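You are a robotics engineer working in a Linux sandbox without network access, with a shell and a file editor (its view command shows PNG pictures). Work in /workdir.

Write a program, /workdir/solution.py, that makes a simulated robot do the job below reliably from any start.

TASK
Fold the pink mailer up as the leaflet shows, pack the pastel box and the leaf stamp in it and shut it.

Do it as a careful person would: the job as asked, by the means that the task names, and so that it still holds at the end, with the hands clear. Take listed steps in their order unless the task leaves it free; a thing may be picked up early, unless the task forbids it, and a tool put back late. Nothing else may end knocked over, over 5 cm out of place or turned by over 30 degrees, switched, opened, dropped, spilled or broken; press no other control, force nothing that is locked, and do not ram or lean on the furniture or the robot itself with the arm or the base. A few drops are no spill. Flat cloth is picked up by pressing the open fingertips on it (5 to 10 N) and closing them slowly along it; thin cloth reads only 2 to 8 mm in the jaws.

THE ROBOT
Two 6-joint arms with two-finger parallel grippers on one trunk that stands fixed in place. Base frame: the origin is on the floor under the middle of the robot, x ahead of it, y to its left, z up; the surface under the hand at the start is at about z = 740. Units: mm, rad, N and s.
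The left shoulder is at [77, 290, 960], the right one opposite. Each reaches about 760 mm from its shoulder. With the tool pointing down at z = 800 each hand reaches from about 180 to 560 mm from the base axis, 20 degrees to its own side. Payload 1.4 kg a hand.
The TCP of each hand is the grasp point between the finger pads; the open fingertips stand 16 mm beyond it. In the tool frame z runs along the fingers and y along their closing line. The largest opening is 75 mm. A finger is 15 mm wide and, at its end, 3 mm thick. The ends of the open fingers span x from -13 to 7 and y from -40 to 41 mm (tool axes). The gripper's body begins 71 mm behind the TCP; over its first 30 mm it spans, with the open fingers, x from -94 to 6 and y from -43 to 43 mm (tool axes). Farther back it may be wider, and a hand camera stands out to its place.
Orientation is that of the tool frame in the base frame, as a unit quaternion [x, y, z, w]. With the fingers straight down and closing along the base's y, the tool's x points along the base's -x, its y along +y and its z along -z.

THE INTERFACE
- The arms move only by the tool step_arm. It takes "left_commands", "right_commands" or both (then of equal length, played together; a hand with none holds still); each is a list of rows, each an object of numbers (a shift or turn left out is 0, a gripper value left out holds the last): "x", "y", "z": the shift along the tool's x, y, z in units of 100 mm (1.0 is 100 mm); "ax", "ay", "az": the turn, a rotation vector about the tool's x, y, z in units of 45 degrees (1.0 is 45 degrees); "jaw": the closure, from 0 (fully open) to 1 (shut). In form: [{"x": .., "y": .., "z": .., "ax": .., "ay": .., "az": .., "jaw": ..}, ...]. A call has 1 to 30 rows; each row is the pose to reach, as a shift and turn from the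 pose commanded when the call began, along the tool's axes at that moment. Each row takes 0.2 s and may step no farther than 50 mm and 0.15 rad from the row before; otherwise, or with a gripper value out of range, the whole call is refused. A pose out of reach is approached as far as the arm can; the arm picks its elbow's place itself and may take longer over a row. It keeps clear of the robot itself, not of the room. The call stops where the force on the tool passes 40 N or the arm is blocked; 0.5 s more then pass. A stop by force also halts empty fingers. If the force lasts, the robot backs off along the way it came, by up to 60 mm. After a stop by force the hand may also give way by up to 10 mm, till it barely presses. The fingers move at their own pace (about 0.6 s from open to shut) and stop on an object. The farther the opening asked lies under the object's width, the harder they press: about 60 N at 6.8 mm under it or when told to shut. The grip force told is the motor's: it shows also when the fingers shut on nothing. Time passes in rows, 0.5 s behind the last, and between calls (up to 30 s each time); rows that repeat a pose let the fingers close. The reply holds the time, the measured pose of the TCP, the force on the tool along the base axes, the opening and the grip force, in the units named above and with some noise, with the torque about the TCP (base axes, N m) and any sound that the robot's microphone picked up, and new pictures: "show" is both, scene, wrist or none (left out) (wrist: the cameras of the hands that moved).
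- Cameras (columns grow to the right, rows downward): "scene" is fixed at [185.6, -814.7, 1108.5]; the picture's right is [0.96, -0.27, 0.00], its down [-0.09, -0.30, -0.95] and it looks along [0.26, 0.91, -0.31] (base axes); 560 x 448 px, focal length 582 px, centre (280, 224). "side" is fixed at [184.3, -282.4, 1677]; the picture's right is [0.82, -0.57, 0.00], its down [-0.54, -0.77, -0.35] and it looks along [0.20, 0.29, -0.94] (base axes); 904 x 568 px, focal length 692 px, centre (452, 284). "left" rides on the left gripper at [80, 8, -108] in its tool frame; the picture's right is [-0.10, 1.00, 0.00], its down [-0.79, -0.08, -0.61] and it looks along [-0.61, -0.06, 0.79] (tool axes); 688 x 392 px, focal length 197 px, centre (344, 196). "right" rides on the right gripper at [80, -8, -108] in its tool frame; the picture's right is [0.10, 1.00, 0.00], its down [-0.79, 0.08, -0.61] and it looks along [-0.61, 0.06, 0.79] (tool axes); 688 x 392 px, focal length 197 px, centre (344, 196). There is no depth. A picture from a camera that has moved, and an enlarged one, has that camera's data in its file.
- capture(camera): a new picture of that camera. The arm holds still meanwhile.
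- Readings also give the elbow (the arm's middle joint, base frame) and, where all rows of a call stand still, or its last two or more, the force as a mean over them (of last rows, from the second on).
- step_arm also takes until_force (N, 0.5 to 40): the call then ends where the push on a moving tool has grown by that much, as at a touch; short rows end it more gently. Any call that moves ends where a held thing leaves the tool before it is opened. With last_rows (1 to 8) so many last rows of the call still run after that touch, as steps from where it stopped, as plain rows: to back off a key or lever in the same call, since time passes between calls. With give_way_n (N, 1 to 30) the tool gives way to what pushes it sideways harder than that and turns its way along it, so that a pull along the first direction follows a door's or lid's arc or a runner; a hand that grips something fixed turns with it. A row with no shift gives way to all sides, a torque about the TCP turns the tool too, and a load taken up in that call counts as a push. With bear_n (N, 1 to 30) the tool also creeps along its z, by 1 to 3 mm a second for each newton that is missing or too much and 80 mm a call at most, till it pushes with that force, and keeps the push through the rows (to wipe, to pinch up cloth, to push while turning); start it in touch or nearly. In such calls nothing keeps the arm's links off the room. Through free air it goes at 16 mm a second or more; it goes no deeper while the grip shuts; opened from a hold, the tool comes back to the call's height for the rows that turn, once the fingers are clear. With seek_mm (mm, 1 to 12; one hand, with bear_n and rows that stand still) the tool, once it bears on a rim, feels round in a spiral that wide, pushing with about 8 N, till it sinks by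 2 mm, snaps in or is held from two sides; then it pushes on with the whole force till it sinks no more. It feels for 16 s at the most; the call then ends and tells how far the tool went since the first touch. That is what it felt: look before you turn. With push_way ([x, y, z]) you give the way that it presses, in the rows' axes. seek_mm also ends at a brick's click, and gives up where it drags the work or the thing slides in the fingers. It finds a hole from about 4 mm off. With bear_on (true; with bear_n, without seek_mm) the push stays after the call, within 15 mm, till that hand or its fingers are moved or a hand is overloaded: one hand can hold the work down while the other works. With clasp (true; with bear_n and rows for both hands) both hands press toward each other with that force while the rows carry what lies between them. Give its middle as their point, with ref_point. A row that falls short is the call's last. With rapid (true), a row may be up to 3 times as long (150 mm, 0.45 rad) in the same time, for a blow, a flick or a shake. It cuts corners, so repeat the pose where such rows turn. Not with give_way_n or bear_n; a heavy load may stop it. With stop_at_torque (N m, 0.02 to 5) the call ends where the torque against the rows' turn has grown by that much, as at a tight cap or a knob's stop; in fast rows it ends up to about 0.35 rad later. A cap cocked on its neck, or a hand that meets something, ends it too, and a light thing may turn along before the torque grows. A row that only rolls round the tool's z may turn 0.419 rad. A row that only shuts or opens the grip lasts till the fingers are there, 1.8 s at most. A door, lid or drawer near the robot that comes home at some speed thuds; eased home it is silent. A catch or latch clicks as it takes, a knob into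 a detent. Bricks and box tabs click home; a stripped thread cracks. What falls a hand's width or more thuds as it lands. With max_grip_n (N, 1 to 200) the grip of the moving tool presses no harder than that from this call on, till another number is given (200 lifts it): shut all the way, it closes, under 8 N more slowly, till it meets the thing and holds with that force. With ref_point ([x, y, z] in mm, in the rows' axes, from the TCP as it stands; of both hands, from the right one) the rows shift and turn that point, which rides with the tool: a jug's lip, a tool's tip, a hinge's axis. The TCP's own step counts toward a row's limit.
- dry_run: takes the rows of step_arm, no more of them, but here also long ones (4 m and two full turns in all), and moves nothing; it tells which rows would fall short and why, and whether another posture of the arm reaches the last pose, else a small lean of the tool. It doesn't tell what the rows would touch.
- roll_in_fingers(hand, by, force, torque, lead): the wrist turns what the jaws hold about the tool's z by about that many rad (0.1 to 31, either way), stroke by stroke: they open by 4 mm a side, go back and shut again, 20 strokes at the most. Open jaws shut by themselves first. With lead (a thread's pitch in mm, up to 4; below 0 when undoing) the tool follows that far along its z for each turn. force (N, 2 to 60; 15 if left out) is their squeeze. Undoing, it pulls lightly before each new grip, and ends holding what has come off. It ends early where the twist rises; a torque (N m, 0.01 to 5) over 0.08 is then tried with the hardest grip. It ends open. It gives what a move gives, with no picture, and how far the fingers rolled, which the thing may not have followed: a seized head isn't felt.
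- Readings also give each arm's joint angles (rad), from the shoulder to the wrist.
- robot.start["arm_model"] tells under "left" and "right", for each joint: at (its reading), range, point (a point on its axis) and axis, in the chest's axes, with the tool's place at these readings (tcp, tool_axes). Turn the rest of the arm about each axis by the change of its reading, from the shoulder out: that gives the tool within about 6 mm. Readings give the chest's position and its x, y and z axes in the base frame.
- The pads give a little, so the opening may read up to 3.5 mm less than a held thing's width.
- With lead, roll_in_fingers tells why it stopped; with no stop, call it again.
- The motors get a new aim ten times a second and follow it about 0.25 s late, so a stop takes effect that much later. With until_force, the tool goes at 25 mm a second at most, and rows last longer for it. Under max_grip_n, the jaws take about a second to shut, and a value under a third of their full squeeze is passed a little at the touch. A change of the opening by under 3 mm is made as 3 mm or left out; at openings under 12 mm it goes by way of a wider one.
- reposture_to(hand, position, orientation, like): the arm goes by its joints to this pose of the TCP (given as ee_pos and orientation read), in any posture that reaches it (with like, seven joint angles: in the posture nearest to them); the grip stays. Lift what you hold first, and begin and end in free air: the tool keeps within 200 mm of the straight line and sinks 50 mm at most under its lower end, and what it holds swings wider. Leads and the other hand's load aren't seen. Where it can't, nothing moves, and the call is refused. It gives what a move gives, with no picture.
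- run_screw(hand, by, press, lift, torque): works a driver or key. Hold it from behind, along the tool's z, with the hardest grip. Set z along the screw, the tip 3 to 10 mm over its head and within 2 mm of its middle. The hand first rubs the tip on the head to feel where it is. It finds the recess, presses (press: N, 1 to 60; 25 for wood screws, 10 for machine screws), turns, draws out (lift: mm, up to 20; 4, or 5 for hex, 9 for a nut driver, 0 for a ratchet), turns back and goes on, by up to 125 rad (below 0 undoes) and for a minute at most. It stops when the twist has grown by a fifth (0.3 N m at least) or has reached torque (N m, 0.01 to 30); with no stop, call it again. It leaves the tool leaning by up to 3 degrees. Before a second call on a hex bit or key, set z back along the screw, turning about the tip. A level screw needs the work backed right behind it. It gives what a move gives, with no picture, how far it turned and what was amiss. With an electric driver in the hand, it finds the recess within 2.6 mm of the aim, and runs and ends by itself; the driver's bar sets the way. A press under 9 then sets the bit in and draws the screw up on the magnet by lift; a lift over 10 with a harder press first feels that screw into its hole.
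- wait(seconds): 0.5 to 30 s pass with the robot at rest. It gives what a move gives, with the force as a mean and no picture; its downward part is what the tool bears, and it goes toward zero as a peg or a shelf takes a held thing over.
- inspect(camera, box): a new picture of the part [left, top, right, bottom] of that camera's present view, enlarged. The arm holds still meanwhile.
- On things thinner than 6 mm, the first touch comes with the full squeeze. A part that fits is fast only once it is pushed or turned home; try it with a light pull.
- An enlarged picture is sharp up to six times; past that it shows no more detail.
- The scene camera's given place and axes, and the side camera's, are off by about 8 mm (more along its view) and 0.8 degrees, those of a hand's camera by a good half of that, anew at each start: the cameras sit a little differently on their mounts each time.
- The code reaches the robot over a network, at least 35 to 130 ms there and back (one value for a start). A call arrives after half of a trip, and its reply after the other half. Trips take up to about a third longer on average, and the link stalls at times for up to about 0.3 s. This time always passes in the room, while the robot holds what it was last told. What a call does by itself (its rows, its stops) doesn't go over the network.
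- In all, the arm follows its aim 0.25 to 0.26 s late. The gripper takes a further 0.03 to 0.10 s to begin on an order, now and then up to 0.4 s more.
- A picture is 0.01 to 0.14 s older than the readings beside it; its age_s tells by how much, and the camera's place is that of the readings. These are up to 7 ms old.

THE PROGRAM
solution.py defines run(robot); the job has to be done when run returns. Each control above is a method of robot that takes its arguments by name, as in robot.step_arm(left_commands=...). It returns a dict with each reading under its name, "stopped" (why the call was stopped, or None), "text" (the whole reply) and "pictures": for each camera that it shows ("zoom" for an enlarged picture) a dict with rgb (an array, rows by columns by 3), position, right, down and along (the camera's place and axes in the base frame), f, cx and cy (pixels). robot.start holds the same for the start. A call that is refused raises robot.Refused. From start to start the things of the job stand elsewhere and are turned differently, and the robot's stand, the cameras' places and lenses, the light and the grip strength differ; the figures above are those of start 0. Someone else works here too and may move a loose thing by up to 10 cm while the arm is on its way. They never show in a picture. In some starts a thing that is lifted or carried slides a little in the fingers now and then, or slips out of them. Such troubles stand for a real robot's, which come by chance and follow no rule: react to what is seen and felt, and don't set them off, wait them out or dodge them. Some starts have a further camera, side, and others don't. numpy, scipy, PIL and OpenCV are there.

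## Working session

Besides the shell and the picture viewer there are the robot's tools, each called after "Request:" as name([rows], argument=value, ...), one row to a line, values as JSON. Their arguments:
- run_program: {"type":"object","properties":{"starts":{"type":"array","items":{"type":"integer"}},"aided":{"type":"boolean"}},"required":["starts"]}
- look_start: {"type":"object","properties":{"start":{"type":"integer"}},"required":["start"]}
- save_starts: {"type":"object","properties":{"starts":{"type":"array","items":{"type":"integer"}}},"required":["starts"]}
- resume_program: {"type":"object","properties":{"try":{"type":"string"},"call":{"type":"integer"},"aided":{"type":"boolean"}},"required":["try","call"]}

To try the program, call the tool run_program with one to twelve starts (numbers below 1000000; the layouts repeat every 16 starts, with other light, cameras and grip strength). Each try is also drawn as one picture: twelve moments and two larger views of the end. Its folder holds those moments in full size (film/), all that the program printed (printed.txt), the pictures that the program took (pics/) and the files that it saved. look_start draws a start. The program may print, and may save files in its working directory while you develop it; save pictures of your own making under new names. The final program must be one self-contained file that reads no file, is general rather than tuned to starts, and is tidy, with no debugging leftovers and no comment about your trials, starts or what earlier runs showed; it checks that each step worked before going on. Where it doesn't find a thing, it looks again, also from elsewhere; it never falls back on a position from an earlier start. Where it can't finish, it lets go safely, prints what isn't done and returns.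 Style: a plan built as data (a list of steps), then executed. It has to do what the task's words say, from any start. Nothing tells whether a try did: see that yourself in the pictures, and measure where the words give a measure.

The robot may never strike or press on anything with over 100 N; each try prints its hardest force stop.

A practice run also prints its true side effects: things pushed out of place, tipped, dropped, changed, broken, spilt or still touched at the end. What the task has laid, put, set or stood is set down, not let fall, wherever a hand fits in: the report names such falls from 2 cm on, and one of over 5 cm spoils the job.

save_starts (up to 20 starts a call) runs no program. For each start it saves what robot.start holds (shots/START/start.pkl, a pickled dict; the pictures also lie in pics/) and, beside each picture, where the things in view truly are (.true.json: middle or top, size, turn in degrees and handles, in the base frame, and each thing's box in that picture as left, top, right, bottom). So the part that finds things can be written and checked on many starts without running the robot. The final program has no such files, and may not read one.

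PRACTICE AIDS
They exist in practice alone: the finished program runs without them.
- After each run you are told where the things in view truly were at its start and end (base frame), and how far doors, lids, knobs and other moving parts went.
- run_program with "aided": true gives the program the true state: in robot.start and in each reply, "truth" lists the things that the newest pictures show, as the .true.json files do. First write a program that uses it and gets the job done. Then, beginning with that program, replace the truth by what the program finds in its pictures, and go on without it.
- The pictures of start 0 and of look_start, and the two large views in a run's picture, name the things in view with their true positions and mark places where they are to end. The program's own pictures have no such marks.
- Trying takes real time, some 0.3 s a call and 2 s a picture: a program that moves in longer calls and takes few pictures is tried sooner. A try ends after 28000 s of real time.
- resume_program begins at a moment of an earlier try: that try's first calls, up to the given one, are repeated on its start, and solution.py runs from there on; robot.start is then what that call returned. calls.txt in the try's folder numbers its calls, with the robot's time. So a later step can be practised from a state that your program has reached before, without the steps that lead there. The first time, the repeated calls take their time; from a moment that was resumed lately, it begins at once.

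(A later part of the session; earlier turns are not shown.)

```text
truly, parts that move: pink mailer left inner wall turns from 90 (shut) to 0 (open) degrees: -0 at the start, -0 to 110.2 on the way, 86.1 at the end; pink mailer left wall top turns from 90 (shut) to 0 (open) degrees: -0 at the start, -0 to 98.6 on the way, 93.2 at the end; pink mailer left outer wall turns from 90 (shut) to 0 (open) degrees: -0 at the start, -0.2 to 90.4 on the way, 89.6 at the end; pink mailer left front ear turns from 90 (shut) to 0 (open) degrees: -0 at the start, -27.4 to 158 on the way, 89.4 at the end; pink mailer left back ear turns from 90 (shut) to 0 (open) degrees: 0 at the start, -28.6 to 154.3 on the way, 89.5 at the end; pink mailer front wall turns from 90 (shut) to 0 (open) degrees: 0 at the start, 0 to 148.1 on the way, 89.3 at the end; pink mailer left lid wing turns from 90 (shut) to 0 (open) degrees: 0 at the start, 0 to 166.8 on the way, 93.7 at the end; pink mailer back wall turns from 90 (shut) to 0 (open) degrees: -0 at the start, -0.2 to 148.6 on the way, 91.1 at the end

start 163: the program ran to its end; ended at 1624 s after 653 calls; force stops 0; side effects: leaf stamp was let fall 5 cm into its place; picture: runs/086_start163/film.png
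truly, at the start (base frame, mm): pink mailer middle [375.0, -65.0, 741.0], turned -95.0 degrees; pastel box middle [371.0, 290.0, 749.0], turned -29.0 degrees; pink mailer inside top [379.0, -66.0, 743.0], turned -95.0 degrees; leaf stamp middle [412.0, -328.0, 749.0], turned -77.0 degrees; pink mailer left front ear middle [303.0, 48.0, 741.0], turned to -0.0 degrees (shut 90.0, open 0.0); pink mailer left wall top middle [387.0, 87.0, 741.0], turned to -0.0 degrees (shut 90.0, open 0.0); pink mailer left outer wall middle [384.0, 53.0, 741.0], turned to -0.0 degrees (shut 90.0, open 0.0); pink mailer left inner wall middle [389.0, 120.0, 741.0], turned to -0.0 degrees (shut 90.0, open 0.0); pink mailer left back ear middle [463.0, 35.0, 741.0], turned to 0.0 degrees (shut 90.0, open 0.0); pink mailer front wall middle [293.0, -59.0, 741.0], turned to 0.0 degrees (shut 90.0, open 0.0); pink mailer back wall middle [457.0, -72.0, 741.0], turned to -0.0 degrees (shut 90.0, open 0.0); pink mailer left lid wing middle [544.0, 21.0, 741.0], turned to 0.0 degrees (shut 90.0, open 0.0); pink mailer right front ear middle [286.0, -166.0, 741.0], turned to -0.0 degrees (shut 90.0, open 0.0); pink mailer lid middle [537.0, -78.0, 741.0], turned to -0.0 degrees (shut 90.0, open 0.0); pink mailer right outer wall middle [365.0, -184.0, 741.0], turned to -0.0 degrees (shut 90.0, open 0.0); yellow t-shirt middle [472.0, -573.0, 762.0], its own corners (two of the hem, then the upper outer ends) [[421.0, -580.0, 745.0], [440.0, -571.0, 742.0], [510.0, -630.0, 741.0], [388.0, -495.0, 741.0]], the middle of its top edge [520.0, -529.0, 742.0], 22% lying open
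truly, at the end (base frame, mm): pink mailer middle [366.0, 1.0, 741.0], turned -88.0 degrees; pastel box middle [362.0, 4.0, 752.0], turned -89.0 degrees; pink mailer inside top [370.0, 1.0, 743.0], turned -88.0 degrees; leaf stamp middle [362.0, -11.0, 770.0], turned -89.0 degrees; pink mailer left wall top middle [363.0, 86.0, 802.0], turned to 94.3 degrees (shut 90.0, open 0.0); pink mailer right wall top middle [368.0, -84.0, 802.0], turned to 93.5 degrees (shut 90.0, open 0.0); pink mailer left outer wall middle [363.0, 90.0, 772.0], turned to 89.6 degrees (shut 90.0, open 0.0); pink mailer right front ear middle [339.0, -85.0, 771.0], turned to 89.4 degrees (shut 90.0, open 0.0); pink mailer right outer wall middle [368.0, -87.0, 772.0], turned to 89.6 degrees (shut 90.0, open 0.0); pink mailer left front ear middle [333.0, 85.0, 771.0], turned to 89.4 degrees (shut 90.0, open 0.0); pink mailer left inner wall middle [363.0, 82.0, 772.0], turned to 85.0 degrees (shut 90.0, open 0.0); pink mailer right inner wall middle [368.0, -80.0, 772.0], turned to 85.9 degrees (shut 90.0, open 0.0); pink mailer right lid wing middle [369.0, -75.0, 778.0], turned to 91.8 degrees (shut 90.0, open 0.0); pink mailer left lid wing middle [364.0, 76.0, 778.0], turned to 95.7 degrees (shut 90.0, open 0.0); pink mailer left back ear middle [391.0, 87.0, 770.0], turned to 89.5 degrees (shut 90.0, open 0.0); pink mailer right back ear middle [397.0, -83.0, 770.0], turned to 89.5 degrees (shut 90.0, open 0.0)
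truly, parts that move: pink mailer left front ear turns from 90 (shut) to 0 (open) degrees: -0 at the start, -27.8 to 158.6 on the way, 89.4 at the end; pink mailer left wall top turns from 90 (shut) to 0 (open) degrees: -0 at the start, -0 to 99.2 on the way, 94.3 at the end; pink mailer left outer wall turns from 90 (shut) to 0 (open) degrees: -0 at the start, -0.2 to 90.4 on the way, 89.6 at the end; pink mailer left inner wall turns from 90 (shut) to 0 (open) degrees: -0 at the start, -0 to 110.5 on the way, 85 at the end; pink mailer left back ear turns from 90 (shut) to 0 (open) degrees: 0 at the start, -31.1 to 153.7 on the way, 89.5 at the end; pink mailer front wall turns from 90 (shut) to 0 (open) degrees: 0 at the start, 0 to 148.6 on the way, 89.3 at the end; pink mailer back wall turns from 90 (shut) to 0 (open) degrees: -0 at the start, -0.2 to 149.2 on the way, 91.1 at the end; pink mailer left lid wing turns from 90 (shut) to 0 (open) degrees: 0 at the start, -0.3 to 172 on the way, 95.7 at the end
make room: stopped in row 5 (right hand): the held thing left the tool; the commanded pose is now the measured one
pack the leaf stamp: injected
```

```bash
cd /workdir; cp -r dev old/v086; for s in 157 159 160 154; do echo == $s; grep -B4 -E 'TROUBLE|TEXT stopped' runs/086_start$s/log.txt | grep -vE 'TEXT|^--' | sed -E 's/  +/ /g; s/; the commanded.*//' | cut -c1-125; done; for d in runs/086*; do sed -n '/STEP 13/,$p' $d/log.txt | grep -oE ' (T|L)=[-0-9+]+' | tr -d '\n' | sed -E 's/(.{22}).*(.{75})$/\1 ..\2/'; echo; done
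```

```text
== 157
[423] carry 4 | L 184,373,38 m -1,1,3 f 0,0,-1 w74.4
[428] carry 6 rw=96 | L 183,372,11 m -2,0,1 f 0,0,0 w64.8
[429] carry 10 | L 182,372,8 m -4,0,-2 f 0,0,1 w51.4
[430] carry 19 P535,379,755,15,1 | L 179,371,13 m -6,-1,-7 f 0,0,2 w51.4
[431] carry 19 P423,287,749,142,0 | L 37,263,23 m 82,63,1 f 3,-11,-42 w20.7
[431] TROUBLE stopped in row 12 (left hand): the held thing left the tool
[459] carry 4 | L 67,283,34 m -2,1,-1 f 0,0,0 w74.7
[464] carry 6 | L 67,284,10 m -2,3,0 f 0,0,0 w64.8
[465] carry 10 | L 65,284,8 m -3,3,-2 f 0,0,1 w51.4
[466] carry 19 P422,287,752,143,3 | L 64,284,18 m -5,2,-2 f 0,0,1 w52.2
[467] carry 19 P421,286,749,143,0 | L 65,282,23 m 110,82,1 f 5,-12,-44 w24.1
[467] TROUBLE stopped in row 1 (left hand): the held thing left the tool
== 159
[65] hover_over 5 | L 172,297,69 m 1,2,-1 f 0,0,0 w75.0
[66] FIND pastel box 453,300,65 err [11. -4.8] -1.3
[67] carry 4 P394,335,749,77,0 | L 171,299,33 m -1,1,-2 f 0,0,1 w75.0
[72] carry 6 | L 170,297,19 m -2,0,9 f 1,0,-5 w64.2
[72] TROUBLE a finger came down on the pastel box
[86] carry 4 | L 135,340,33 m -3,1,-2 f 0,0,-1 w75.0
[91] carry 6 | L 136,340,9 m -2,1,-1 f 0,0,0 w65.0
[92] carry 10 | L 136,340,7 m -2,0,-3 f 0,0,0 w51.5
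[93] carry 19 P396,335,763,77,0 | L 137,339,20 m -1,-1,0 f 0,0,-2 w51.5
[94] carry 19 P453,331,749,84,0 | L 226,297,20 m -11,6,0 f -1,0,4 w7.8
[94] TROUBLE stopped in row 6 (left hand): the held thing left the tool
[109] carry 4 | L 189,319,34 m -3,0,-1 f 0,0,0 w74.6
[114] carry 6 | L 189,319,8 m -3,0,-2 f 0,0,1 w64.6
[115] carry 10 P450,331,749,85,0 | L 190,319,6 m -3,1,-4 f 0,0,2 w51.5
[116] carry 19 P451,331,760,85,0 | L 189,318,17 m -3,0,-3 f 0,0,1 w51.5
[117] carry 19 P487,327,749,89,0 | L 238,293,20 m -1,-2,0 f 0,0,0 w18.3
[117] TROUBLE stopped in row 5 (left hand): the held thing left the tool
== 160
[251] LOOK 344,4,-1 err [ 3.8 -3.8 -0.3] F=73-1 2s
[251]544s STEP 3 raise the back wall
[252] grip_front 7 | L -61,50,8 m 0,0,0 f 0,0,1 w44.9
[253] grip_front 8 F=90 | L -53,49,8 m -2,-1,0 f 0,2,3 w2.2
[386] hover_over 5 | L 82,259,75 m -1,-1,5 f 0,0,-1 w74.6
[387] FIND pastel box 513,254,89 err [ 5.7 -5.1] -0.3
[388] carry 4 | L 85,258,39 m -1,-1,4 f 0,0,0 w74.6
[393] carry 6 | L 86,260,16 m 0,1,6 f -1,0,0 w64.5
[393] TROUBLE a finger came down on the pastel box
== 154
[417] carry 4 P472,191,749,87,0 | L 148,246,35 m -1,0,0 f 0,0,0 w75.0
[421] carry 6 | L 148,248,8 m -2,2,-2 f 0,0,1 w65.0
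[422] carry 10 | L 147,248,6 m -3,2,-4 f 0,0,2
[423] carry 19 | L 148,248,18 m -2,3,-2 f 1,0,0
[423] TROUBLE the pastel box is not in the fingers
[436] packed 7 | L -42,172,137 m -2,2,2 f 0,0,-1 w20.0
[437]1438s STEP 14 pack the pastel box
[438] hover_over 5 | L 148,247,69 m -1,0,-1 f 0,0,1 w75.0
[439] FIND pastel box 475,188,87 err [ 3. -2.7] -0.2
[440] TROUBLE the pastel box has to be moved to a better place first
 L=1 T=-3 L=-53 T=125  ..-6 T=88+4 L=91-1 T=88-0 L=91-5 T=88+4 L=91-0 T=88-0 L=91-5 T=88+4 L=91 T=88
 L=-54 T=126 L=-16 T=7 ..-4 T=88+4 L=91-0 T=88-0 L=91-4 T=88+4 L=91-0 T=88-0 L=91-4 T=88+4 L=91 T=88
 L=1 T=-3 L=-53 T=125  ..-4 T=88+4 L=91+0 T=88-0 L=91-5 T=88+4 L=91+0 T=88-0 L=91-4 T=88+6 L=91 T=88
 L=2 T=-3 L=-54 T=126  ..=73+10 L=16 L=48 T=118 L=67 L=91 T=88 L=91-0 T=88-0 L=91-2 T=88+4 L=91 T=88
 L=1 L=-56 T=127 L=-17 .. L=46 L=50 T=116 L=64 T=121 L=91 T=88 L=91+1 T=88-0 L=91-2 T=88+6 L=91 T=88
 L=0 T=-2 L=-62 T=130  .. L=14 L=46 T=116 L=65 T=119 L=91 T=88 L=91+0 T=88-0 L=91-2 T=88+6 L=91 T=88
 L=-55 T=127 L=-17 T=7 ..5 T=73 L=45 L=51 T=117 L=66 L=91 T=88 L=91-0 T=88-0 L=91-4 T=88+4 L=91 T=88
 T=-3 L=-58 T=129 L=-1 ..-4 T=88+6 L=91-0 T=88-0 L=91-4 T=88+4 L=91-0 T=88-0 L=91-4 T=88+4 L=91 T=88
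 L=1 T=-4 L=-58 T=130  ..5 L=17 L=48 L=43 T=120 L=62 L=91 T=88 L=91-2 T=88-0 L=91-3 T=88+4 L=91 T=88
 L=0 L=-54 T=126 L=-16 ..L=91 T=88 L=91-0 T=88-0 L=91-4 T=88+4 L=91-0 T=88-0 L=91-3 T=88+4 L=91 T=88
 L=0 T=-2 L=-54 T=127  .. L=45 L=50 T=114 L=65 T=118 L=91 T=88 L=91-4 T=88-1 L=91-3 T=88+6 L=91 T=88
 L=1 T=-2 L=-56 T=127  ..-5 T=88+4 L=91-0 T=88-0 L=91-7 T=88+4 L=91-1 T=88-0 L=91-6 T=88+4 L=91 T=88
```

```bash
cd /workdir && ls && wc -l dev/*.py && ./op 'END' 086 && grep -n "def " dev/j_fold.py dev/e_model.py dev/k_plan.py
```

```text
build.py
dev
ex
lg
old
op
pics
runs
shots
solution.py
start0
tools
v
    74 dev/a_geom.py
   332 dev/b_arm.py
   175 dev/c_pic.py
   134 dev/d_flat.py
   185 dev/e_model.py
   110 dev/f_things.py
   192 dev/h_job.py
   233 dev/i_carry.py
   447 dev/j_fold.py
   114 dev/k_plan.py
   131 dev/z_dev.py
  2127 total
152 [536] END FAILED 16 not done
153 [553] END FAILED 16 not done
154 [581] END ok 1848s
155 [551] END ok 1767s
156 [526] END ok 1763s
157 [575] END ok 1818s
158 [508] END ok 1710s
159 [596] END FAILED 16 not done
160 [574] END ok 1711s
161 [540] END ok 1760s
162 [502] END ok 1640s
163 [649] END FAILED 16 not done
dev/j_fold.py:11:def hold_strip(job, name):
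dev/j_fold.py:18:def hold_floor(job, name):
dev/j_fold.py:26:def hold_rim(job, name, u=12):
dev/j_fold.py:35:def grip_front(job, name, beside=44, height=42, tilt=42, push=0):
dev/j_fold.py:50:def stands_right(job, within=(10, 15, 5)):
dev/j_fold.py:54:def slide_blank(job):
dev/j_fold.py:62:        def ease(spot):
dev/j_fold.py:75:def drag_mailer(job):
dev/j_fold.py:89:def pushing(box, panel, u, v, under, R, force):
dev/j_fold.py:94:def swung(aim, point, axis, angle, share=1.0):
dev/j_fold.py:99:def raise_front(job):
dev/j_fold.py:106:    def leaning(angle):
dev/j_fold.py:126:def raise_back(job):
dev/j_fold.py:133:    def lifted(*angles):
dev/j_fold.py:147:def set_back(job):
dev/j_fold.py:153:    def at(angle, share=1.0, out=0):
dev/j_fold.py:158:    def low(angle, force, out=0):
dev/j_fold.py:169:def set_front(job):
dev/j_fold.py:174:    def at(angle, share=1.0):
dev/j_fold.py:187:def fold_ears(job, name):
dev/j_fold.py:197:        def at(angle, force=1.3):
dev/j_fold.py:207:def square_walls(job):
dev/j_fold.py:211:    def front(angle, force):
dev/j_fold.py:214:    def back(angle, force, out=0):
dev/j_fold.py:226:def lift_strip(job, name):
dev/j_fold.py:231:    def edge(angle, out=0, force=4):
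dev/j_fold.py:247:def rolling(box, name, outer, rolled, u, along, under, R, force):
dev/j_fold.py:254:def bend_strip(job, name, soft):
dev/j_fold.py:259:    def at(outer, rolled, along, tilt, force=1.0, under=2.5):
dev/j_fold.py:273:def flatten_strip(job, name):
dev/j_fold.py:277:    def at(v, height, tilt, outwards=0, down=0):
dev/j_fold.py:291:def is_open(job, name):
dev/j_fold.py:297:def roll_wall(job, name, soft):
dev/j_fold.py:301:    def at(angle, along=48, force=2.4, u=-6):
dev/j_fold.py:318:def seat_wall(job, name):
dev/j_fold.py:324:    def spread(gap):
dev/j_fold.py:328:    def squeeze(force, down):
dev/j_fold.py:347:def fold_side(job, name):
dev/j_fold.py:363:def fold_wing(job, name):
dev/j_fold.py:369:    def at(angle, force=2.3):
dev/j_fold.py:380:def fold_tuck(job):
dev/j_fold.py:385:    def at(lid, tuck, along=24):
dev/j_fold.py:403:def shut_lid(job):
dev/j_fold.py:407:    def axes(angle):
dev/j_fold.py:410:    def behind(lid, angle, back, force=1.6, gap=75, v=v):
dev/j_fold.py:414:    def pinch(lid, tuck, back, down):
dev/j_fold.py:436:def is_shut(job):
dev/e_model.py:4:def mirrored(half):
dev/e_model.py:8:def list_panels():
dev/e_model.py:38:def on_panel(name, uv):
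dev/e_model.py:45:def cut_edges(name):
dev/e_model.py:62:    def __init__(self, pose, folds=None):
dev/e_model.py:68:    def folded(self, folds):
dev/e_model.py:71:    def frame(self, name):
dev/e_model.py:80:    def at(self, u, v, z, panel="floor"):
dev/e_model.py:84:    def way(self, u, v, z, panel="floor"):
dev/e_model.py:87:    def local(self, point):
dev/e_model.py:90:    def turned(self, roll=0.0, ahead=0.0, left=0.0):
dev/e_model.py:93:    def slabs(self):
dev/e_model.py:96:    def lay(self, edges, z):
dev/e_model.py:102:    def edges(self):
dev/e_model.py:107:    def cuts_seen(self, eye):
dev/e_model.py:119:def between(hinge, low, high, step=10):
dev/e_model.py:123:def hangs_on(name, hinges):
dev/e_model.py:127:def search_pose(pictures, box, loose, reach):
dev/e_model.py:148:def mismatch(pictures, box):
dev/e_model.py:161:def fit_mailer(pictures, box, choices, reach):
dev/e_model.py:164:    def refine(box, spreads):
dev/e_model.py:167:        def make(x):
dev/k_plan.py:15:def folded(least, *hinges):
dev/k_plan.py:25:def ears_step(name):
dev/k_plan.py:32:def side_step(name):
dev/k_plan.py:45:def wing_step(name):
dev/k_plan.py:80:def attempt(job, step, action):
dev/k_plan.py:89:def carry_out(job, step):
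dev/k_plan.py:104:def run(robot):
```

```bash
cd /workdir && cat tools/shut.py && cat dev/z_dev.py
```

```text
import sys,glob,json,pickle,re,os
import numpy as np
from PIL import Image
src=''.join(open(f).read() for f in sorted(glob.glob('/workdir/dev/[a-y]_*.py')))
exec(src)
def load(d):
    st=sorted(glob.glob(d+'/st_*_k17.pkl'))
    if not st: return None
    S,n,k,T=pickle.load(open(st[-1],'rb'))
    f=sorted(glob.glob(d+'/pics/*_left.png'))[-1]; J=json.load(open(f[:-3]+'json')); J['rgb']=np.array(Image.open(f).convert('RGB'))
    if 'cx' not in J: J['cx'],J['cy']=J['centre'] if 'centre' in J else (344,196)
    P=Picture(J,S['casts']['left'],'left'); arm=Arm('left'); arm.__dict__.update(S['arms']['left'])
    place,axes=LENS['left']; q=inverse(arm.side,P.p-P.R@axes.T@place,P.R@axes.T)
    lk=sorted(glob.glob(d+'/look_*.pkl'))[-1]; 
    P.p,P.R=arm.lens_at(q,np.zeros(6),arm.errors)
    return P,Mailer(*S['box']),T
if __name__=='__main__':
  for d in sorted(glob.glob('/workdir/runs/07[89]*')+glob.glob('/workdir/runs/08[0245]*')):
    r=load(d)
    if not r: continue
    P,b,T=r
    cov=lambda l:P.cover(b.folded({'lid':l,'tuck':179-l}))>0
    o=[P.pink[cov(a)&~cov(c)].mean() for a,c in ((80,88),(85,89),(86,90),(87,91))]
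    r=fit_mailer([P],b,[[{'lid':l,'tuck':179-l} for l in range(77,92,2)]],5)
    print(d[-12:],round(T['lid']),np.round(o,2),r and (round(r.folds['lid'],1),np.round(r.pose-b.pose,1)))


# ======== development harness ========
import pickle, time, os, sys, traceback, base64, zlib, io
from PIL import Image
np.set_printoptions(precision=1, suppress=True, linewidth=220)
LOG = open("log.txt", "w")
class D: n=0; truth={}; seen={}; job=None; k=0; off=None; last=None; things={}; pics=[]
T0=time.time()
def log(*w): print(f'[{D.n}]'+(f'{time.time()-T0:.0f}s' if w[0]=='STEP' else ''), *[round(x, 2) if isinstance(x, float) else x for x in w], file=LOG, flush=True)
def ints(x): return ','.join(f'{v:.0f}' for v in x).replace('-0','0')
def short(n): return {'front':'F','back':'B','lid':'L','tuck':'T'}.get(n) or n[0]+{'front ear':'fe','back ear':'be','outer wall':'o','wall top':'t','inner wall':'i','wing':'w'}[n.split(' ',1)[1]]
def absorb(r):
    for t in r.get('truth') or []:
        n=t['name']
        if 'now' in t and n.startswith('pink mailer '): D.truth[n[12:].replace('lid wing','wing').replace(' flap','').replace('front wall','front').replace('back wall','back')]=t['now']
        elif n=='pink mailer': D.truth['M']=vec(*t['centre'][:2],(t['yaw']+180)%180-90,t['tilt'])
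        elif n in SIZES: D.truth[n]=vec(*t['centre'],t['yaw']%180,t.get('tilt',0))
def changes():
    out=[]
    for k,v in D.truth.items():
        if isinstance(v,np.ndarray):
            if np.abs(v-D.seen.get(k,0)).max()>1.5: out.insert(0,k[0].upper()+ints(v)); D.seen[k]=v
        elif abs(v-D.seen.get(k,0))>1.5: out.append(f'{short(k)}={v:.0f}'); D.seen[k]=v
    return ' '.join(out)
def felt(self):
    give = np.array([strain(self.side, self.q, self.aim.point(), e) for e in np.eye(3)]).T
    return self.aim.push + np.linalg.lstsq(give / FRICTION[:, None], (self.lag() + self.trim) / FRICTION, rcond=None)[0]
Arm.felt=felt
_call=Rig.call
def call(self, control, **a):
    D.n+=1
    try: r=_call(self,control,**a)
    except Trouble as e: log('REFUSED',e); raise
    absorb(r)
    odd=[l for l in r.get('text','').split('\n') if not l.startswith(('t:','left_','right_','chest','truth')) and 'joints allow' not in l]
    odd=[l for l in odd if not l.startswith('stops so far')]
    if odd and control in ('step_arm','reposture_to','wait'): log('TEXT',' / '.join(odd)[:400])
    return r
Rig.call=call
_move=Rig.move
def move(self,paths,*a,**k):
    f=sys._getframe(1)
    if f.f_code.co_name=='go': f=f.f_back
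    try: return _move(self,paths,*a,**k)
    finally:
        b=D.job.box or Mailer((0,0,0)); w=[]
        for n in (SIDE if f.f_code.co_name in BOTH else paths):
            a=self.arms[n]; p,R=a.tip(); w+=['|',n[0].upper(),ints(b.local(p+R[:,1]*a.aim.finger*a.width/2)),'m',ints(self.miss(n)@b.axes),'f',ints(a.felt()@b.axes)]+([f'w{a.width:.1f}'] if a.width>0.5 else [])+([f'F{np.linalg.norm(a.force):.0f}'] if np.linalg.norm(a.force)>17 else [])
        c=changes()
        if c or f.f_code.co_name not in ('park','survey','stand_aside'): log(' ',f.f_code.co_name,f.f_lineno-f.f_code.co_firstlineno,c,*w)
        for cam in SNAP.get(f.f_code.co_name,()): snap(D.job,f.f_code.co_name+str(f.f_lineno-f.f_code.co_firstlineno)+cam[0],cam)
SNAP={}; BOTH=set(); FIRST=0
Rig.move=move
def plain(p):
    b=io.BytesIO(); Image.fromarray(p.rgb).save(b,'PNG')
    return dict(png=b.getvalue(),position=p.p,right=p.R[:,0],down=p.R[:,1],along=p.R[:,2],f=p.f,cx=p.c[0]+.5,cy=p.c[1]+.5,camera=p.camera,cast=D.job.casts[p.camera])
_fit=fit_mailer
def fit_mailer(pictures,box,choices,reach):
    t=time.time(); r=_fit(pictures,box,choices,reach); T=D.truth
    pickle.dump(dict(pics=[plain(p) for p in pictures],box=(box.pose,box.folds),choices=choices,reach=reach,truth=dict(T),got=r and (r.pose,r.folds)),open(f'look_{D.n:03d}.pkl','wb'))
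    if r is None: log('LOOK failed',reach); return r
    if 'M' in T: log('LOOK',ints(r.pose),'err',np.round(r.pose-T['M'][:3],1),*[f'{short(k)}={T[k]:.0f}{v-T[k]:+.0f}' for k,v in r.folds.items() if k in T and (abs(v-T[k])>3 or any(k in c[0] for c in choices))],f'{time.time()-t:.0f}s')
    else: log('LOOK',ints(r.pose),*[f'{short(k)}={v:.0f}' for k,v in r.folds.items() if any(k in c[0] for c in choices)])
    return r
_glance=Job.glance
def glance(self,name,states):
    pic=self.picture; got=[]
    self.picture=lambda c:got.append(pic(c)) or got[-1]
    try: r=_glance(self,name,states)
    finally: del self.picture
    pickle.dump(dict(pics=[plain(p) for p in got],box=(self.box.pose,self.box.folds),choices=[states],reach=0,truth=dict(D.truth)),open(f'glance_{D.n:03d}.pkl','wb'))
    log('GLANCE',*[f'{short(k)}={v:.0f} true {D.truth.get(k,0):.0f}' for k,v in r.items()]); return r
Job.glance=glance
_find=find_thing
_print=find_by_print
def find_by_print(picture,near,face):
    r=_print(picture,near,face); T=D.truth.get(near.name)
    pickle.dump(dict(pics=[plain(picture)],name=near.name,z=near.z,near=near.pose,face=face,truth=T,got=r and r.pose),open(f'print_{D.n:03d}{near.name[0]}.pkl','wb'))
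    log('FIND in',near.name,r and ints(r.pose),*(['err',np.round(r.pose[:2]-T[:2],1),round((r.pose[2]-T[3]+90)%180-90,1)] if r and T is not None else []))
    return r
def find_thing(name,pictures,near=None,reach=0.0):
    z=TABLE; r=_find(name,pictures,near,reach); T=D.truth.get(name)
    pickle.dump(dict(pics=[plain(p) for p in pictures],name=name,z=z,near=near,reach=reach,truth=T,got=r and r.pose),open(f'find_{D.n:03d}{name[0]}.pkl','wb'))
    log('FIND',name,r and ints(r.pose),*(['err',np.round(r.pose[:2]-T[:2],1),round((r.pose[2]-T[3]+90)%180-90,1)] if r and T is not None else []))
    return r
_arms=fit_arms
def fit_arms(arms,pose,views,rays,touches):
    r=_arms(arms,pose,views,rays,touches); log('CAL',r[0],'rays',len(rays),'views',len(views),'misfit',np.percentile(r[1],[50,85,100])); return r
def save(job,tag):
    d=dict(job.__dict__); d['rig']={k:v for k,v in job.rig.__dict__.items() if k not in ('robot','reply','arms')}
    d['arms']={n:dict(a.__dict__,aim=astuple(a.aim)) for n,a in job.arms.items()}
    d['box']=job.box and (job.box.pose,job.box.folds); d['things']={n:t and (t.pose,t.z) for n,t in job.things.items()}
    pickle.dump((d,D.n,D.k,D.truth),open(f'st_{D.n:03d}_{tag}.pkl','wb'))
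def load(robot,blob):
    d,D.n,D.k,D.truth=pickle.loads(zlib.decompress(base64.b64decode(blob)))
    job=Job.__new__(Job); job.__dict__.update(d); job.rig=Rig.__new__(Rig); job.rig.__dict__.update(d['rig']); job.rig.robot=robot
    job.arms=job.rig.arms={n:Arm(n) for n in SIDE}
    for n,a in d['arms'].items(): job.arms[n].__dict__.update(a,aim=Aim(*a['aim']))
    job.box=d['box'] and Mailer(*d['box']); job.things={n:t and Thing(n,*t) for n,t in d['things'].items()}
    return job
_out=carry_out
def carry_out(job,step): return _out(job,wrapped(step))
def wrapped(step):
    def do(job):
        save(job,f'k{D.k}'); log('STEP',D.k,step.what)
        try: step.do(job)
        except Trouble as e: log('TROUBLE',e); raise
    return Step(**(step.__dict__|{'do':do}))
def snap(job,tag,camera='scene',half=170,at=(0,0,50)):
    if camera=='scene' and job.scene:
        P=job.picture('scene'); c=job.box.at(*at); x,y=P.project(c); q=half*P.f/np.linalg.norm(c-P.p); H,W=P.light.shape
        im=job.rig.call('inspect',camera='scene',box=[int(max(0,x-q)),int(max(0,y-q*H/W)),int(min(W,x+q)),int(min(H,y+q*H/W))])['pictures']['zoom']['rgb']
    elif camera in SIDE: im=job.rig.call('inspect',camera=camera,box=[204,70,484,280])['pictures']['zoom']['rgb']
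    else: im=job.picture(camera).rgb
    Image.fromarray(im).save(f's{D.n:03d}_{tag}.jpg',quality=92)
def run(robot):
    job=D.job=load(robot,RESUME) if RESUME else Job(robot)
    absorb(robot.start); changes(); t0=time.time(); D.k=FIRST or D.k
    if not hasattr(job,'flattened'): job.flattened=None
    if not hasattr(job,'set_down'): job.set_down=set()
    if not hasattr(job,'latched'): job.latched={n[:-4] for n in job.reached if n.endswith(' tab')}
    try:
        for D.k in range(D.k,min(STOP+1,len(PLAN))):
            if not carry_out(job,PLAN[D.k]): raise Trouble('not done')
        D.k+=1; save(job,f'k{D.k}'); log('END ok',f'{time.time()-t0:.0f}s')
    except Trouble as e:
        log('END FAILED',D.k,e)
        with suppress(Trouble): job.recover(); job.park()
    except Exception: log('END CRASH',traceback.format_exc()[-900:])
    log('FINAL',*[f'{short(k)}={v:.0f}' if not isinstance(v,np.ndarray) else k[0].upper()+ints(v) for k,v in D.truth.items()])
```

```bash
cd /workdir && sed -n 375,447p dev/j_fold.py && sed -n 1,185p dev/e_model.py && sed -n 55,114p dev/k_plan.py
```

```text
    job.go(name, Aim(first.p + b.way(0, s * 70, 30), first.R, 0), first)
    job.go(name, *[at(angle) for angle in (-5, 15, 35, 55, 75, 90, 110, 125, 140, 155, 168)], speed=8, hold=14)
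    job.go(name, at(140, 0), at(120, 0), at(100, 0), last, Aim(last.p + b.way(0, s * 70, 30)), speed=14)


def fold_tuck(job):
    """Take the tuck flap by its faces and curl it over, swinging the lid back to make room. The
    spring that is left in its crease will hold the lid shut."""
    b, slant = job.box, 40 * DEG

    def at(lid, tuck, along=24):
        m = b.folded({"lid": lid, "tuck": tuck})
        z, y = m.way(-math.cos(slant), math.sin(slant), 0, "tuck"), m.way(0, 0, 1, "tuck")
        return Aim(m.at(TUCK + along, -10, CARD / 2, "tuck"), np.c_[np.cross(y, z), y, z])
    grip_front(job, "left", push=8)
    now = b.folds["lid"], b.folds["tuck"]
    job.go("right", Aim(b.at(20, -170, 240), at(*now).R, 44), at(*now, 75), at(*now))
    job.go("right", Aim(gap=CARD, shut=True), hold=4, max_grip_n=40)
    if not 1 < job.arms["right"].width < 7:
        raise Trouble("the tuck flap is not in the fingers")
    curl = [(-13, 17), (-25, 35), (-35, 52), (-45, 70), (-53, 87), (-60, 105), (-63, 120), (-65, 132)]
    job.go("right", *[at(lid, tuck) for lid, tuck in curl if tuck > now[1]], speed=10)
    job.rig.wait(4)
    job.go("right", at(-58, 112), at(-45, 90), at(-30, 76), at(-15, 71), speed=12)
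    job.go("right", Aim(gap=36, shut=False), Aim(), at(-15, 71, 85), Aim(b.at(-40, -160, 200), b.turned(-20, 15, 30)),
           speed=25, max_grip_n=200)


def shut_lid(job):
    """One finger brings the lid down; the other bends the tuck flap in behind the front wall."""
    b, v = job.box, 35

    def axes(angle):
        return b.axes @ ry(-angle * DEG) @ attitude(90, 0, 12)

    def behind(lid, angle, back, force=1.6, gap=75, v=v):
        m, under = b.folded({"lid": lid}), 0.5 + max(0, back * math.sin((angle - lid) * DEG))
        return Aim(m.at(TUCK - back, v, -under, "lid"), axes(angle), gap, m.way(0, 0, force, "lid"), -1)

    def pinch(lid, tuck, back, down):
        m = b.folded({"lid": lid, "tuck": tuck})
        p = m.at(TUCK - back, v, -0.5, "lid")
        span = (p - m.at(TUCK + down, v, -0.5, "tuck")) @ b.axes
        push = m.way(0, 0, 2.3, "lid") + m.way(0, 0, np.clip((tuck - b.folds["tuck"]) / 3, 0, 4), "tuck")
        return Aim(p, axes(math.degrees(math.atan2(span[2], span[0]))), np.linalg.norm(span), push, -1)
    hold_rim(job, "left")
    lid = b.folds["lid"]
    first = behind(lid - 5, 16, 22, 0, v=-v) if lid < TUCKED else behind(lid - 8, 15, 24, 0, 55)
    job.go("right", Aim(first.p + b.way(0, -110, 62), first.R, first.gap, finger=-1), Aim(first.p + 62 * UP), speed=25)
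    job.go("right", first, speed=12)
    if lid < TUCKED:
        job.go("right", *[behind(lid, angle, 22, v=across) for lid, angle, across in
                          np.linspace((lid, 16, -v), (15, 8, v), 4)[1:]], speed=8)
        job.go("right", behind(30, 4, 20), behind(47, -2, 18), pinch(47, b.folds["tuck"] - 4, 20, 34), speed=6, hold=2)
        job.go("right", pinch(47, 95, 22, 31), pinch(47, 110, 23, 30), pinch(47, 122, 24, 30), speed=4, hold=1)
        job.go("right", pinch(58, 118, 24, 30), pinch(66, 112, 24, 29), pinch(72, 107, 24, 28), speed=4, hold=1)
    job.go("right", behind(73, 25, 24, 3, 50), behind(82, 15, 24, 4, 55), behind(90, 8, 24, 6, 55), speed=4, hold=3)
    job.rig.wait(15)
    job.go("right", Aim(push=ZERO), Aim(b.at(-26, v, 110)), Aim(b.at(-40, -150, 130)), speed=20)


def is_shut(job):
    """Measure the lid's angle from low at both sides, where a gap under it shows best."""
    b = job.box
    if b.folds["lid"] < TUCKED:
        return False
    job.rig.move({n: Aim(b.at(-25, s * 150, 70), b.turned(0, 0, -s * 62)) for n, s in SIDE.items()})
    pictures = [job.picture(name) for name in SIDE]
    job.park()
    seen = fit_mailer(pictures, b, [[{"lid": lid, "tuck": 179 - lid} for lid in range(77, 92, 2)]], 5)
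    return seen is not None and seen.folds["lid"] > 87.5


# ----------------------------------------------------------------------------------------------
# The mailer as hinged panels
# ----------------------------------------------------------------------------------------------
def mirrored(half):
    return half + [(u, -v) for u, v in half[::-1]]


def list_panels():
    """Name: (parent, a point of the hinge, the way out from it, outline), all as on the flat blank."""
    panels = {
        "floor": (None, (0, 0), (1, 0), mirrored([(-51.6, 88.3), (51.6, 88.3)])),
        "front": ("floor", (-51.6, 0), (-1, 0), mirrored(
            [(-102, 2.5), (-107.2, 9.5), (-112.5, 11), (-112.5, 85.6), (-51.6, 85.6)])),
        "back": ("floor", (51.6, 0), (1, 0), mirrored([(51.6, 85.6), (112.4, 85.6)])),
        "lid": ("back", (112.4, 0), (1, 0), mirrored([(112.4, 78), (212.2, 78)])),
        "tuck": ("lid", (212.2, 0), (1, 0), mirrored(
            [(212.2, 73), (245, 73), (253.5, 71.3), (260.7, 66.5), (265.5, 59.4), (267.2, 51)]))}
    ear = [(54.8, 85), (54.8, 130), (58, 133), (95, 133), (109, 108), (110.7, 85)]
    for hand, s in SIDE.items():
        for name, parent, v, outline in (
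                ("front ear", "front", 85, [(-u, v) for u, v in ear]),
                ("back ear", "back", 85, ear),
                ("wing", "lid", 77, [(115, 77), (116.5, 88), (122, 100), (131, 110), (143, 120),
                                     (157.5, 129.5), (188, 129.5), (206, 77)]),
                ("outer wall", "floor", 88.3, [(-53, 88.3), (-53, 149.3), (53, 149.3), (53, 88.3)]),
                ("wall top", hand + " outer wall", 149.3, [(-49, 149.3), (-49, 156.1), (49, 156.1), (49, 149.3)]),
                ("inner wall", hand + " wall top", 156.1, [(-49, 156.1), (-46, 215.7), (-9.5, 215.7), (-8, 218.5),
                                                           (8, 218.5), (9.5, 215.7), (46, 215.7), (49, 156.1)])):
            panels[f"{hand} {name}"] = (parent, (np.mean(outline, 0)[0], s * v), (0, s),
                                        [(u, s * v) for u, v in outline])
    return {name: (*panel[:3], np.array(panel[3], float)) for name, panel in panels.items()}


PANELS = list_panels()
PANEL_EDGES = {name: along_edges(panel[3], 5.0) for name, panel in PANELS.items()}


def on_panel(name, uv):
    """Which of these points of the flat blank belong to a panel."""
    outline = PANELS[name][3]
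    a, b = outline - uv[:, None], np.roll(outline, -1, 0) - uv[:, None]
    return np.abs(np.arctan2(a[..., 0] * b[..., 1] - a[..., 1] * b[..., 0], (a * b).sum(-1)).sum(1)) > 3


def cut_edges(name):
    """Points, directions and outward normals of a panel's edges that are cut across the flutes."""
    points, ways = PANEL_EDGES[name]
    out = ways @ [[0, -1], [1, 0]]
    out[on_panel(name, points + out)] *= -1
    free = (np.abs(ways[:, 1]) > 0.6) & ~np.any([on_panel(other, points + 4 * out) for other in PANELS
                                                 if name == PANELS[other][0] or other == PANELS[name][0]], 0)
    return points[free], ways[free], out[free]


PANEL_CUTS = {name: cut_edges(name) for name in PANELS}
CUT_COUNT = sum(len(points) for points, _, _ in PANEL_CUTS.values())


class Mailer:
    """Where the mailer stands (x, y, turn) and how far each panel is folded."""

    def __init__(self, pose, folds=None):
        self.pose = np.array(pose, float)
        self.folds = {name: 0.0 for name in PANELS if name != "floor"} | (folds or {})
        self.origin, self.axes = placed(self.pose)
        self.frames = {"floor": (self.origin, self.axes)}

    def folded(self, folds):
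        return Mailer(self.pose, self.folds | folds)

    def frame(self, name):
        """Shift and turn that take a point of the flat blank to where its panel has it now."""
        if name not in self.frames:
            parent, hinge, out, _ = PANELS[name]
            shift, axes = self.frame(parent)
            pivot, turn = vec(*hinge, CARD / 2), rot(vec(out[1], -out[0], 0) * self.folds[name] * DEG)
            self.frames[name] = shift + axes @ (pivot - turn @ pivot), axes @ turn
        return self.frames[name]

    def at(self, u, v, z, panel="floor"):
        shift, axes = self.frame(panel)
        return shift + axes @ vec(u, v, z)

    def way(self, u, v, z, panel="floor"):
        return self.frame(panel)[1] @ vec(u, v, z)

    def local(self, point):
        return (point - self.origin) @ self.axes

    def turned(self, roll=0.0, ahead=0.0, left=0.0):
        return self.axes @ attitude(roll, ahead, left)

    def slabs(self):
        return [(*self.frame(name), panel[3], CARD) for name, panel in PANELS.items()]

    def lay(self, edges, z):
        """Edges of the flat blank (points and directions, by panel), as they stand now."""
        rows = [(shift + z * axes[:, 2] + points @ axes[:, :2].T, *[way @ axes[:, :2].T for way in ways])
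                for name, (points, *ways) in edges.items() for shift, axes in [self.frame(name)]]
        return [np.concatenate(column) for column in zip(*rows)]

    def edges(self):
        """Points and directions: first the middles of the cut edges, then the rims of both faces."""
        return [np.concatenate(column) for column in zip(
            self.lay(PANEL_CUTS, CARD / 2), self.lay(PANEL_EDGES, 0.3), self.lay(PANEL_EDGES, CARD - 0.3))]

    def cuts_seen(self, eye):
        """The numbers of the points on cut edges that face an eye and that no panel hides from it."""
        X, _, out = self.lay(PANEL_CUTS, CARD / 2)
        index = np.flatnonzero((unit(eye - X) * out).sum(1) > 0.35)
        for name in PANELS:
            shift, axes = self.frame(name)
            a, b = ((p - shift) @ axes - CARD / 2 * UP for p in (X[index] + out[index], eye))
            crossing = a + (b - a) * (a[:, 2] / (a[:, 2] - b[2] + 1e-9))[:, None]
            index = index[~((a[:, 2] * b[2] < -1) & on_panel(name, crossing[:, :2]))]
        return index


def between(hinge, low, high, step=10):
    return [{hinge: angle} for angle in range(low, high + 1, step)]


def hangs_on(name, hinges):
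    return name is not None and (name in hinges or hangs_on(PANELS[name][0], hinges))


def search_pose(pictures, box, loose, reach):
    """The pose within `reach` at which most of the panels that don't hang on a `loose` hinge are
    seen as pink."""
    points = np.concatenate([
        [box.local(box.at(*(0.9 * point + 0.1 * PANELS[name][3].mean(0)), CARD / 2, name)) for point in points[::3]]
        for name, (points, _) in PANEL_EDGES.items() if not hangs_on(name, loose)])
    best = box.pose
    for span, turn, count in ((reach, min(reach / 2, 36), 21), (reach / 7, 4, 9)):
        steps = np.linspace(-1, 1, count)
        shifts = np.stack(np.meshgrid(steps, steps, [0.0]), -1).reshape(-1, 3) * span
        scored = []
        for angle in best[2] + turn * steps[::2]:
            X = (points @ rz(angle * DEG).T + vec(*best[:2], TABLE))[None] + shifts[:, None]
            score = sum(sample(p.pink - 2 * p.green.astype(np.float32), np.clip(p.project(X), -9, 3000)).mean(1)
                        for p in pictures) / len(pictures)
            score -= 2e-4 * (np.linalg.norm(shifts[:, :2] + best[:2] - box.pose[:2], axis=1) + abs(angle - box.pose[2]))
            scored.append((score.max(), *(best[:2] + shifts[score.argmax(), :2]), angle))
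        best = vec(*max(scored)[1:])
    return best


def mismatch(pictures, box):
    """How badly a state of the mailer fits the pictures; only differences count."""
    total = 0.0
    for p in pictures:
        mask = p.cover(box) > 0
        pixel = (np.linalg.norm(box.origin - p.p) / p.f) ** 2
        total += pixel * (0.2 * mask.sum() + 0.8 * p.green[mask].sum() - 1.2 * p.pink[mask].sum())
        xy = np.clip(p.project(box.lay(PANEL_CUTS, CARD / 2)[0]), -9, 3000)[None]
        pale = cv2.dilate(p.pale, np.ones((3, 3))).clip(0, 0.7) - 0.2 * p.near_card
        total -= 30 * sample(pale, xy)[0, box.cuts_seen(p.p)].sum()
    return total / len(pictures)


def fit_mailer(pictures, box, choices, reach):
    """The mailer's state from pictures, starting from `box`. `choices` holds lists of folds, of
    each of which one is the case. Gives None unless the result fits well."""
    def refine(box, spreads):
        names = list(spreads)

        def make(x):
            return Mailer(x[:3], box.folds | dict(zip(names, x[3:])))
        x, agree = fit_outline(pictures, make, np.r_[box.pose, [box.folds[n] for n in names]],
                               np.r_[20, 20, 10, list(spreads.values())])
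        return make(x), agree

    loose = {name for options in choices for name in options[0]}
    box = Mailer(search_pose(pictures, box, loose, reach), box.folds)
    for _ in range(2 if choices else 1):
        for options in choices:
            box = min((box.folded(folds) for folds in [{}, *options]), key=lambda other: (
                mismatch(pictures, other) + 0.6 * sum(abs(other.folds[n] - box.folds[n]) for n in options[0])))
        box, agree = refine(box, {n: 6.0 if n in loose else 2.0 for n, angle in box.folds.items()
                                  if n in loose or hangs_on(n, {k for k, a in box.folds.items() if abs(a) > 5})})
    inside = [(p, cv2.erode(p.cover(box), np.ones((5, 5))) > 0) for p in pictures]
    pink, green = (sum(getattr(p, colour)[mask].sum() for p, mask in inside) for colour in ("pink", "green"))
    return box if agree > 60 and green < 0.05 * pink else None


    Step("raise the back wall", raise_back, folded(33, "back"), {"back": 43},
         (between("back", 0, 60), between("front", 10, 90)), (ROOM, DRAG)),
    Step("set the back wall upright", set_back, folded(78, "back"), {"back": 88},
         (between("back", 30, 100), between("lid", -10, 30), *[between(f"{name} back ear", -30, 0) for name in SIDE]),
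         (DRAG,)),
    Step("set the front wall upright", set_front, folded(78, "front"), {"front": 86},
         (between("front", 30, 100), between("back", 70, 100),
          *[between(f"{name} front ear", -20, 0) for name in SIDE]), (DRAG,)),
    ears_step("right"),
    ears_step("left"),
    Step("square the front and back walls", square_walls, folded(80, "front", "back"), {"front": 88, "back": 88},
         (between("front", 70, 90), between("back", 70, 90)), (DRAG,), tries=2),
    side_step("left"),
    side_step("right"),
    wing_step("left"),
    wing_step("right"),
    Step("fold the tuck flap", fold_tuck, folded(56, "tuck"), {"tuck": 70, "lid": -24},
         (between("lid", -40, 10), between("tuck", 0, 90, 15)), (DRAG,)),
    *[Step(f"pack the {what}", partial(pack, what=what), partial(packed, what=what), needs=(ROOM, DRAG), tries=5)
      for what in SIZES],
    Step("shut the lid", shut_lid, is_shut, {"lid": 91, "tuck": 88},
         (between("lid", -30, 90), between("tuck", 60, 105, 15)), (DRAG,)),
]


def attempt(job, step, action):
    """The result of an action, or None if it was cut short."""
    try:
        return action(job)
    except Trouble as trouble:
        print(f"{step.what}: {trouble}")
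        job.recover()


def carry_out(job, step):
    """Do a step, look at the result, and try again while it isn't done. Tells whether it is."""
    for _ in range(step.tries):
        for need in step.needs:
            if calibrated(job) and not need.done(job):
                carry_out(job, need)
        attempt(job, step, step.do)
        if calibrated(job):
            attempt(job, step, Job.park)
            job.look(step.expected, step.choices)
        if attempt(job, step, step.done):
            return True
    return False


def run(robot):
    job = Job(robot)
    for k, step in enumerate(PLAN):
        try:
            if not carry_out(job, step):
                raise Trouble(f"it was not possible to {step.what}")
        except Exception as trouble:
            print(f"Stopped: {trouble}. Not done: " + "; ".join(later.what for later in PLAN[k:]) + ".")
            job.recover()
            return
    print("The mailer is folded, packed and shut.")
```

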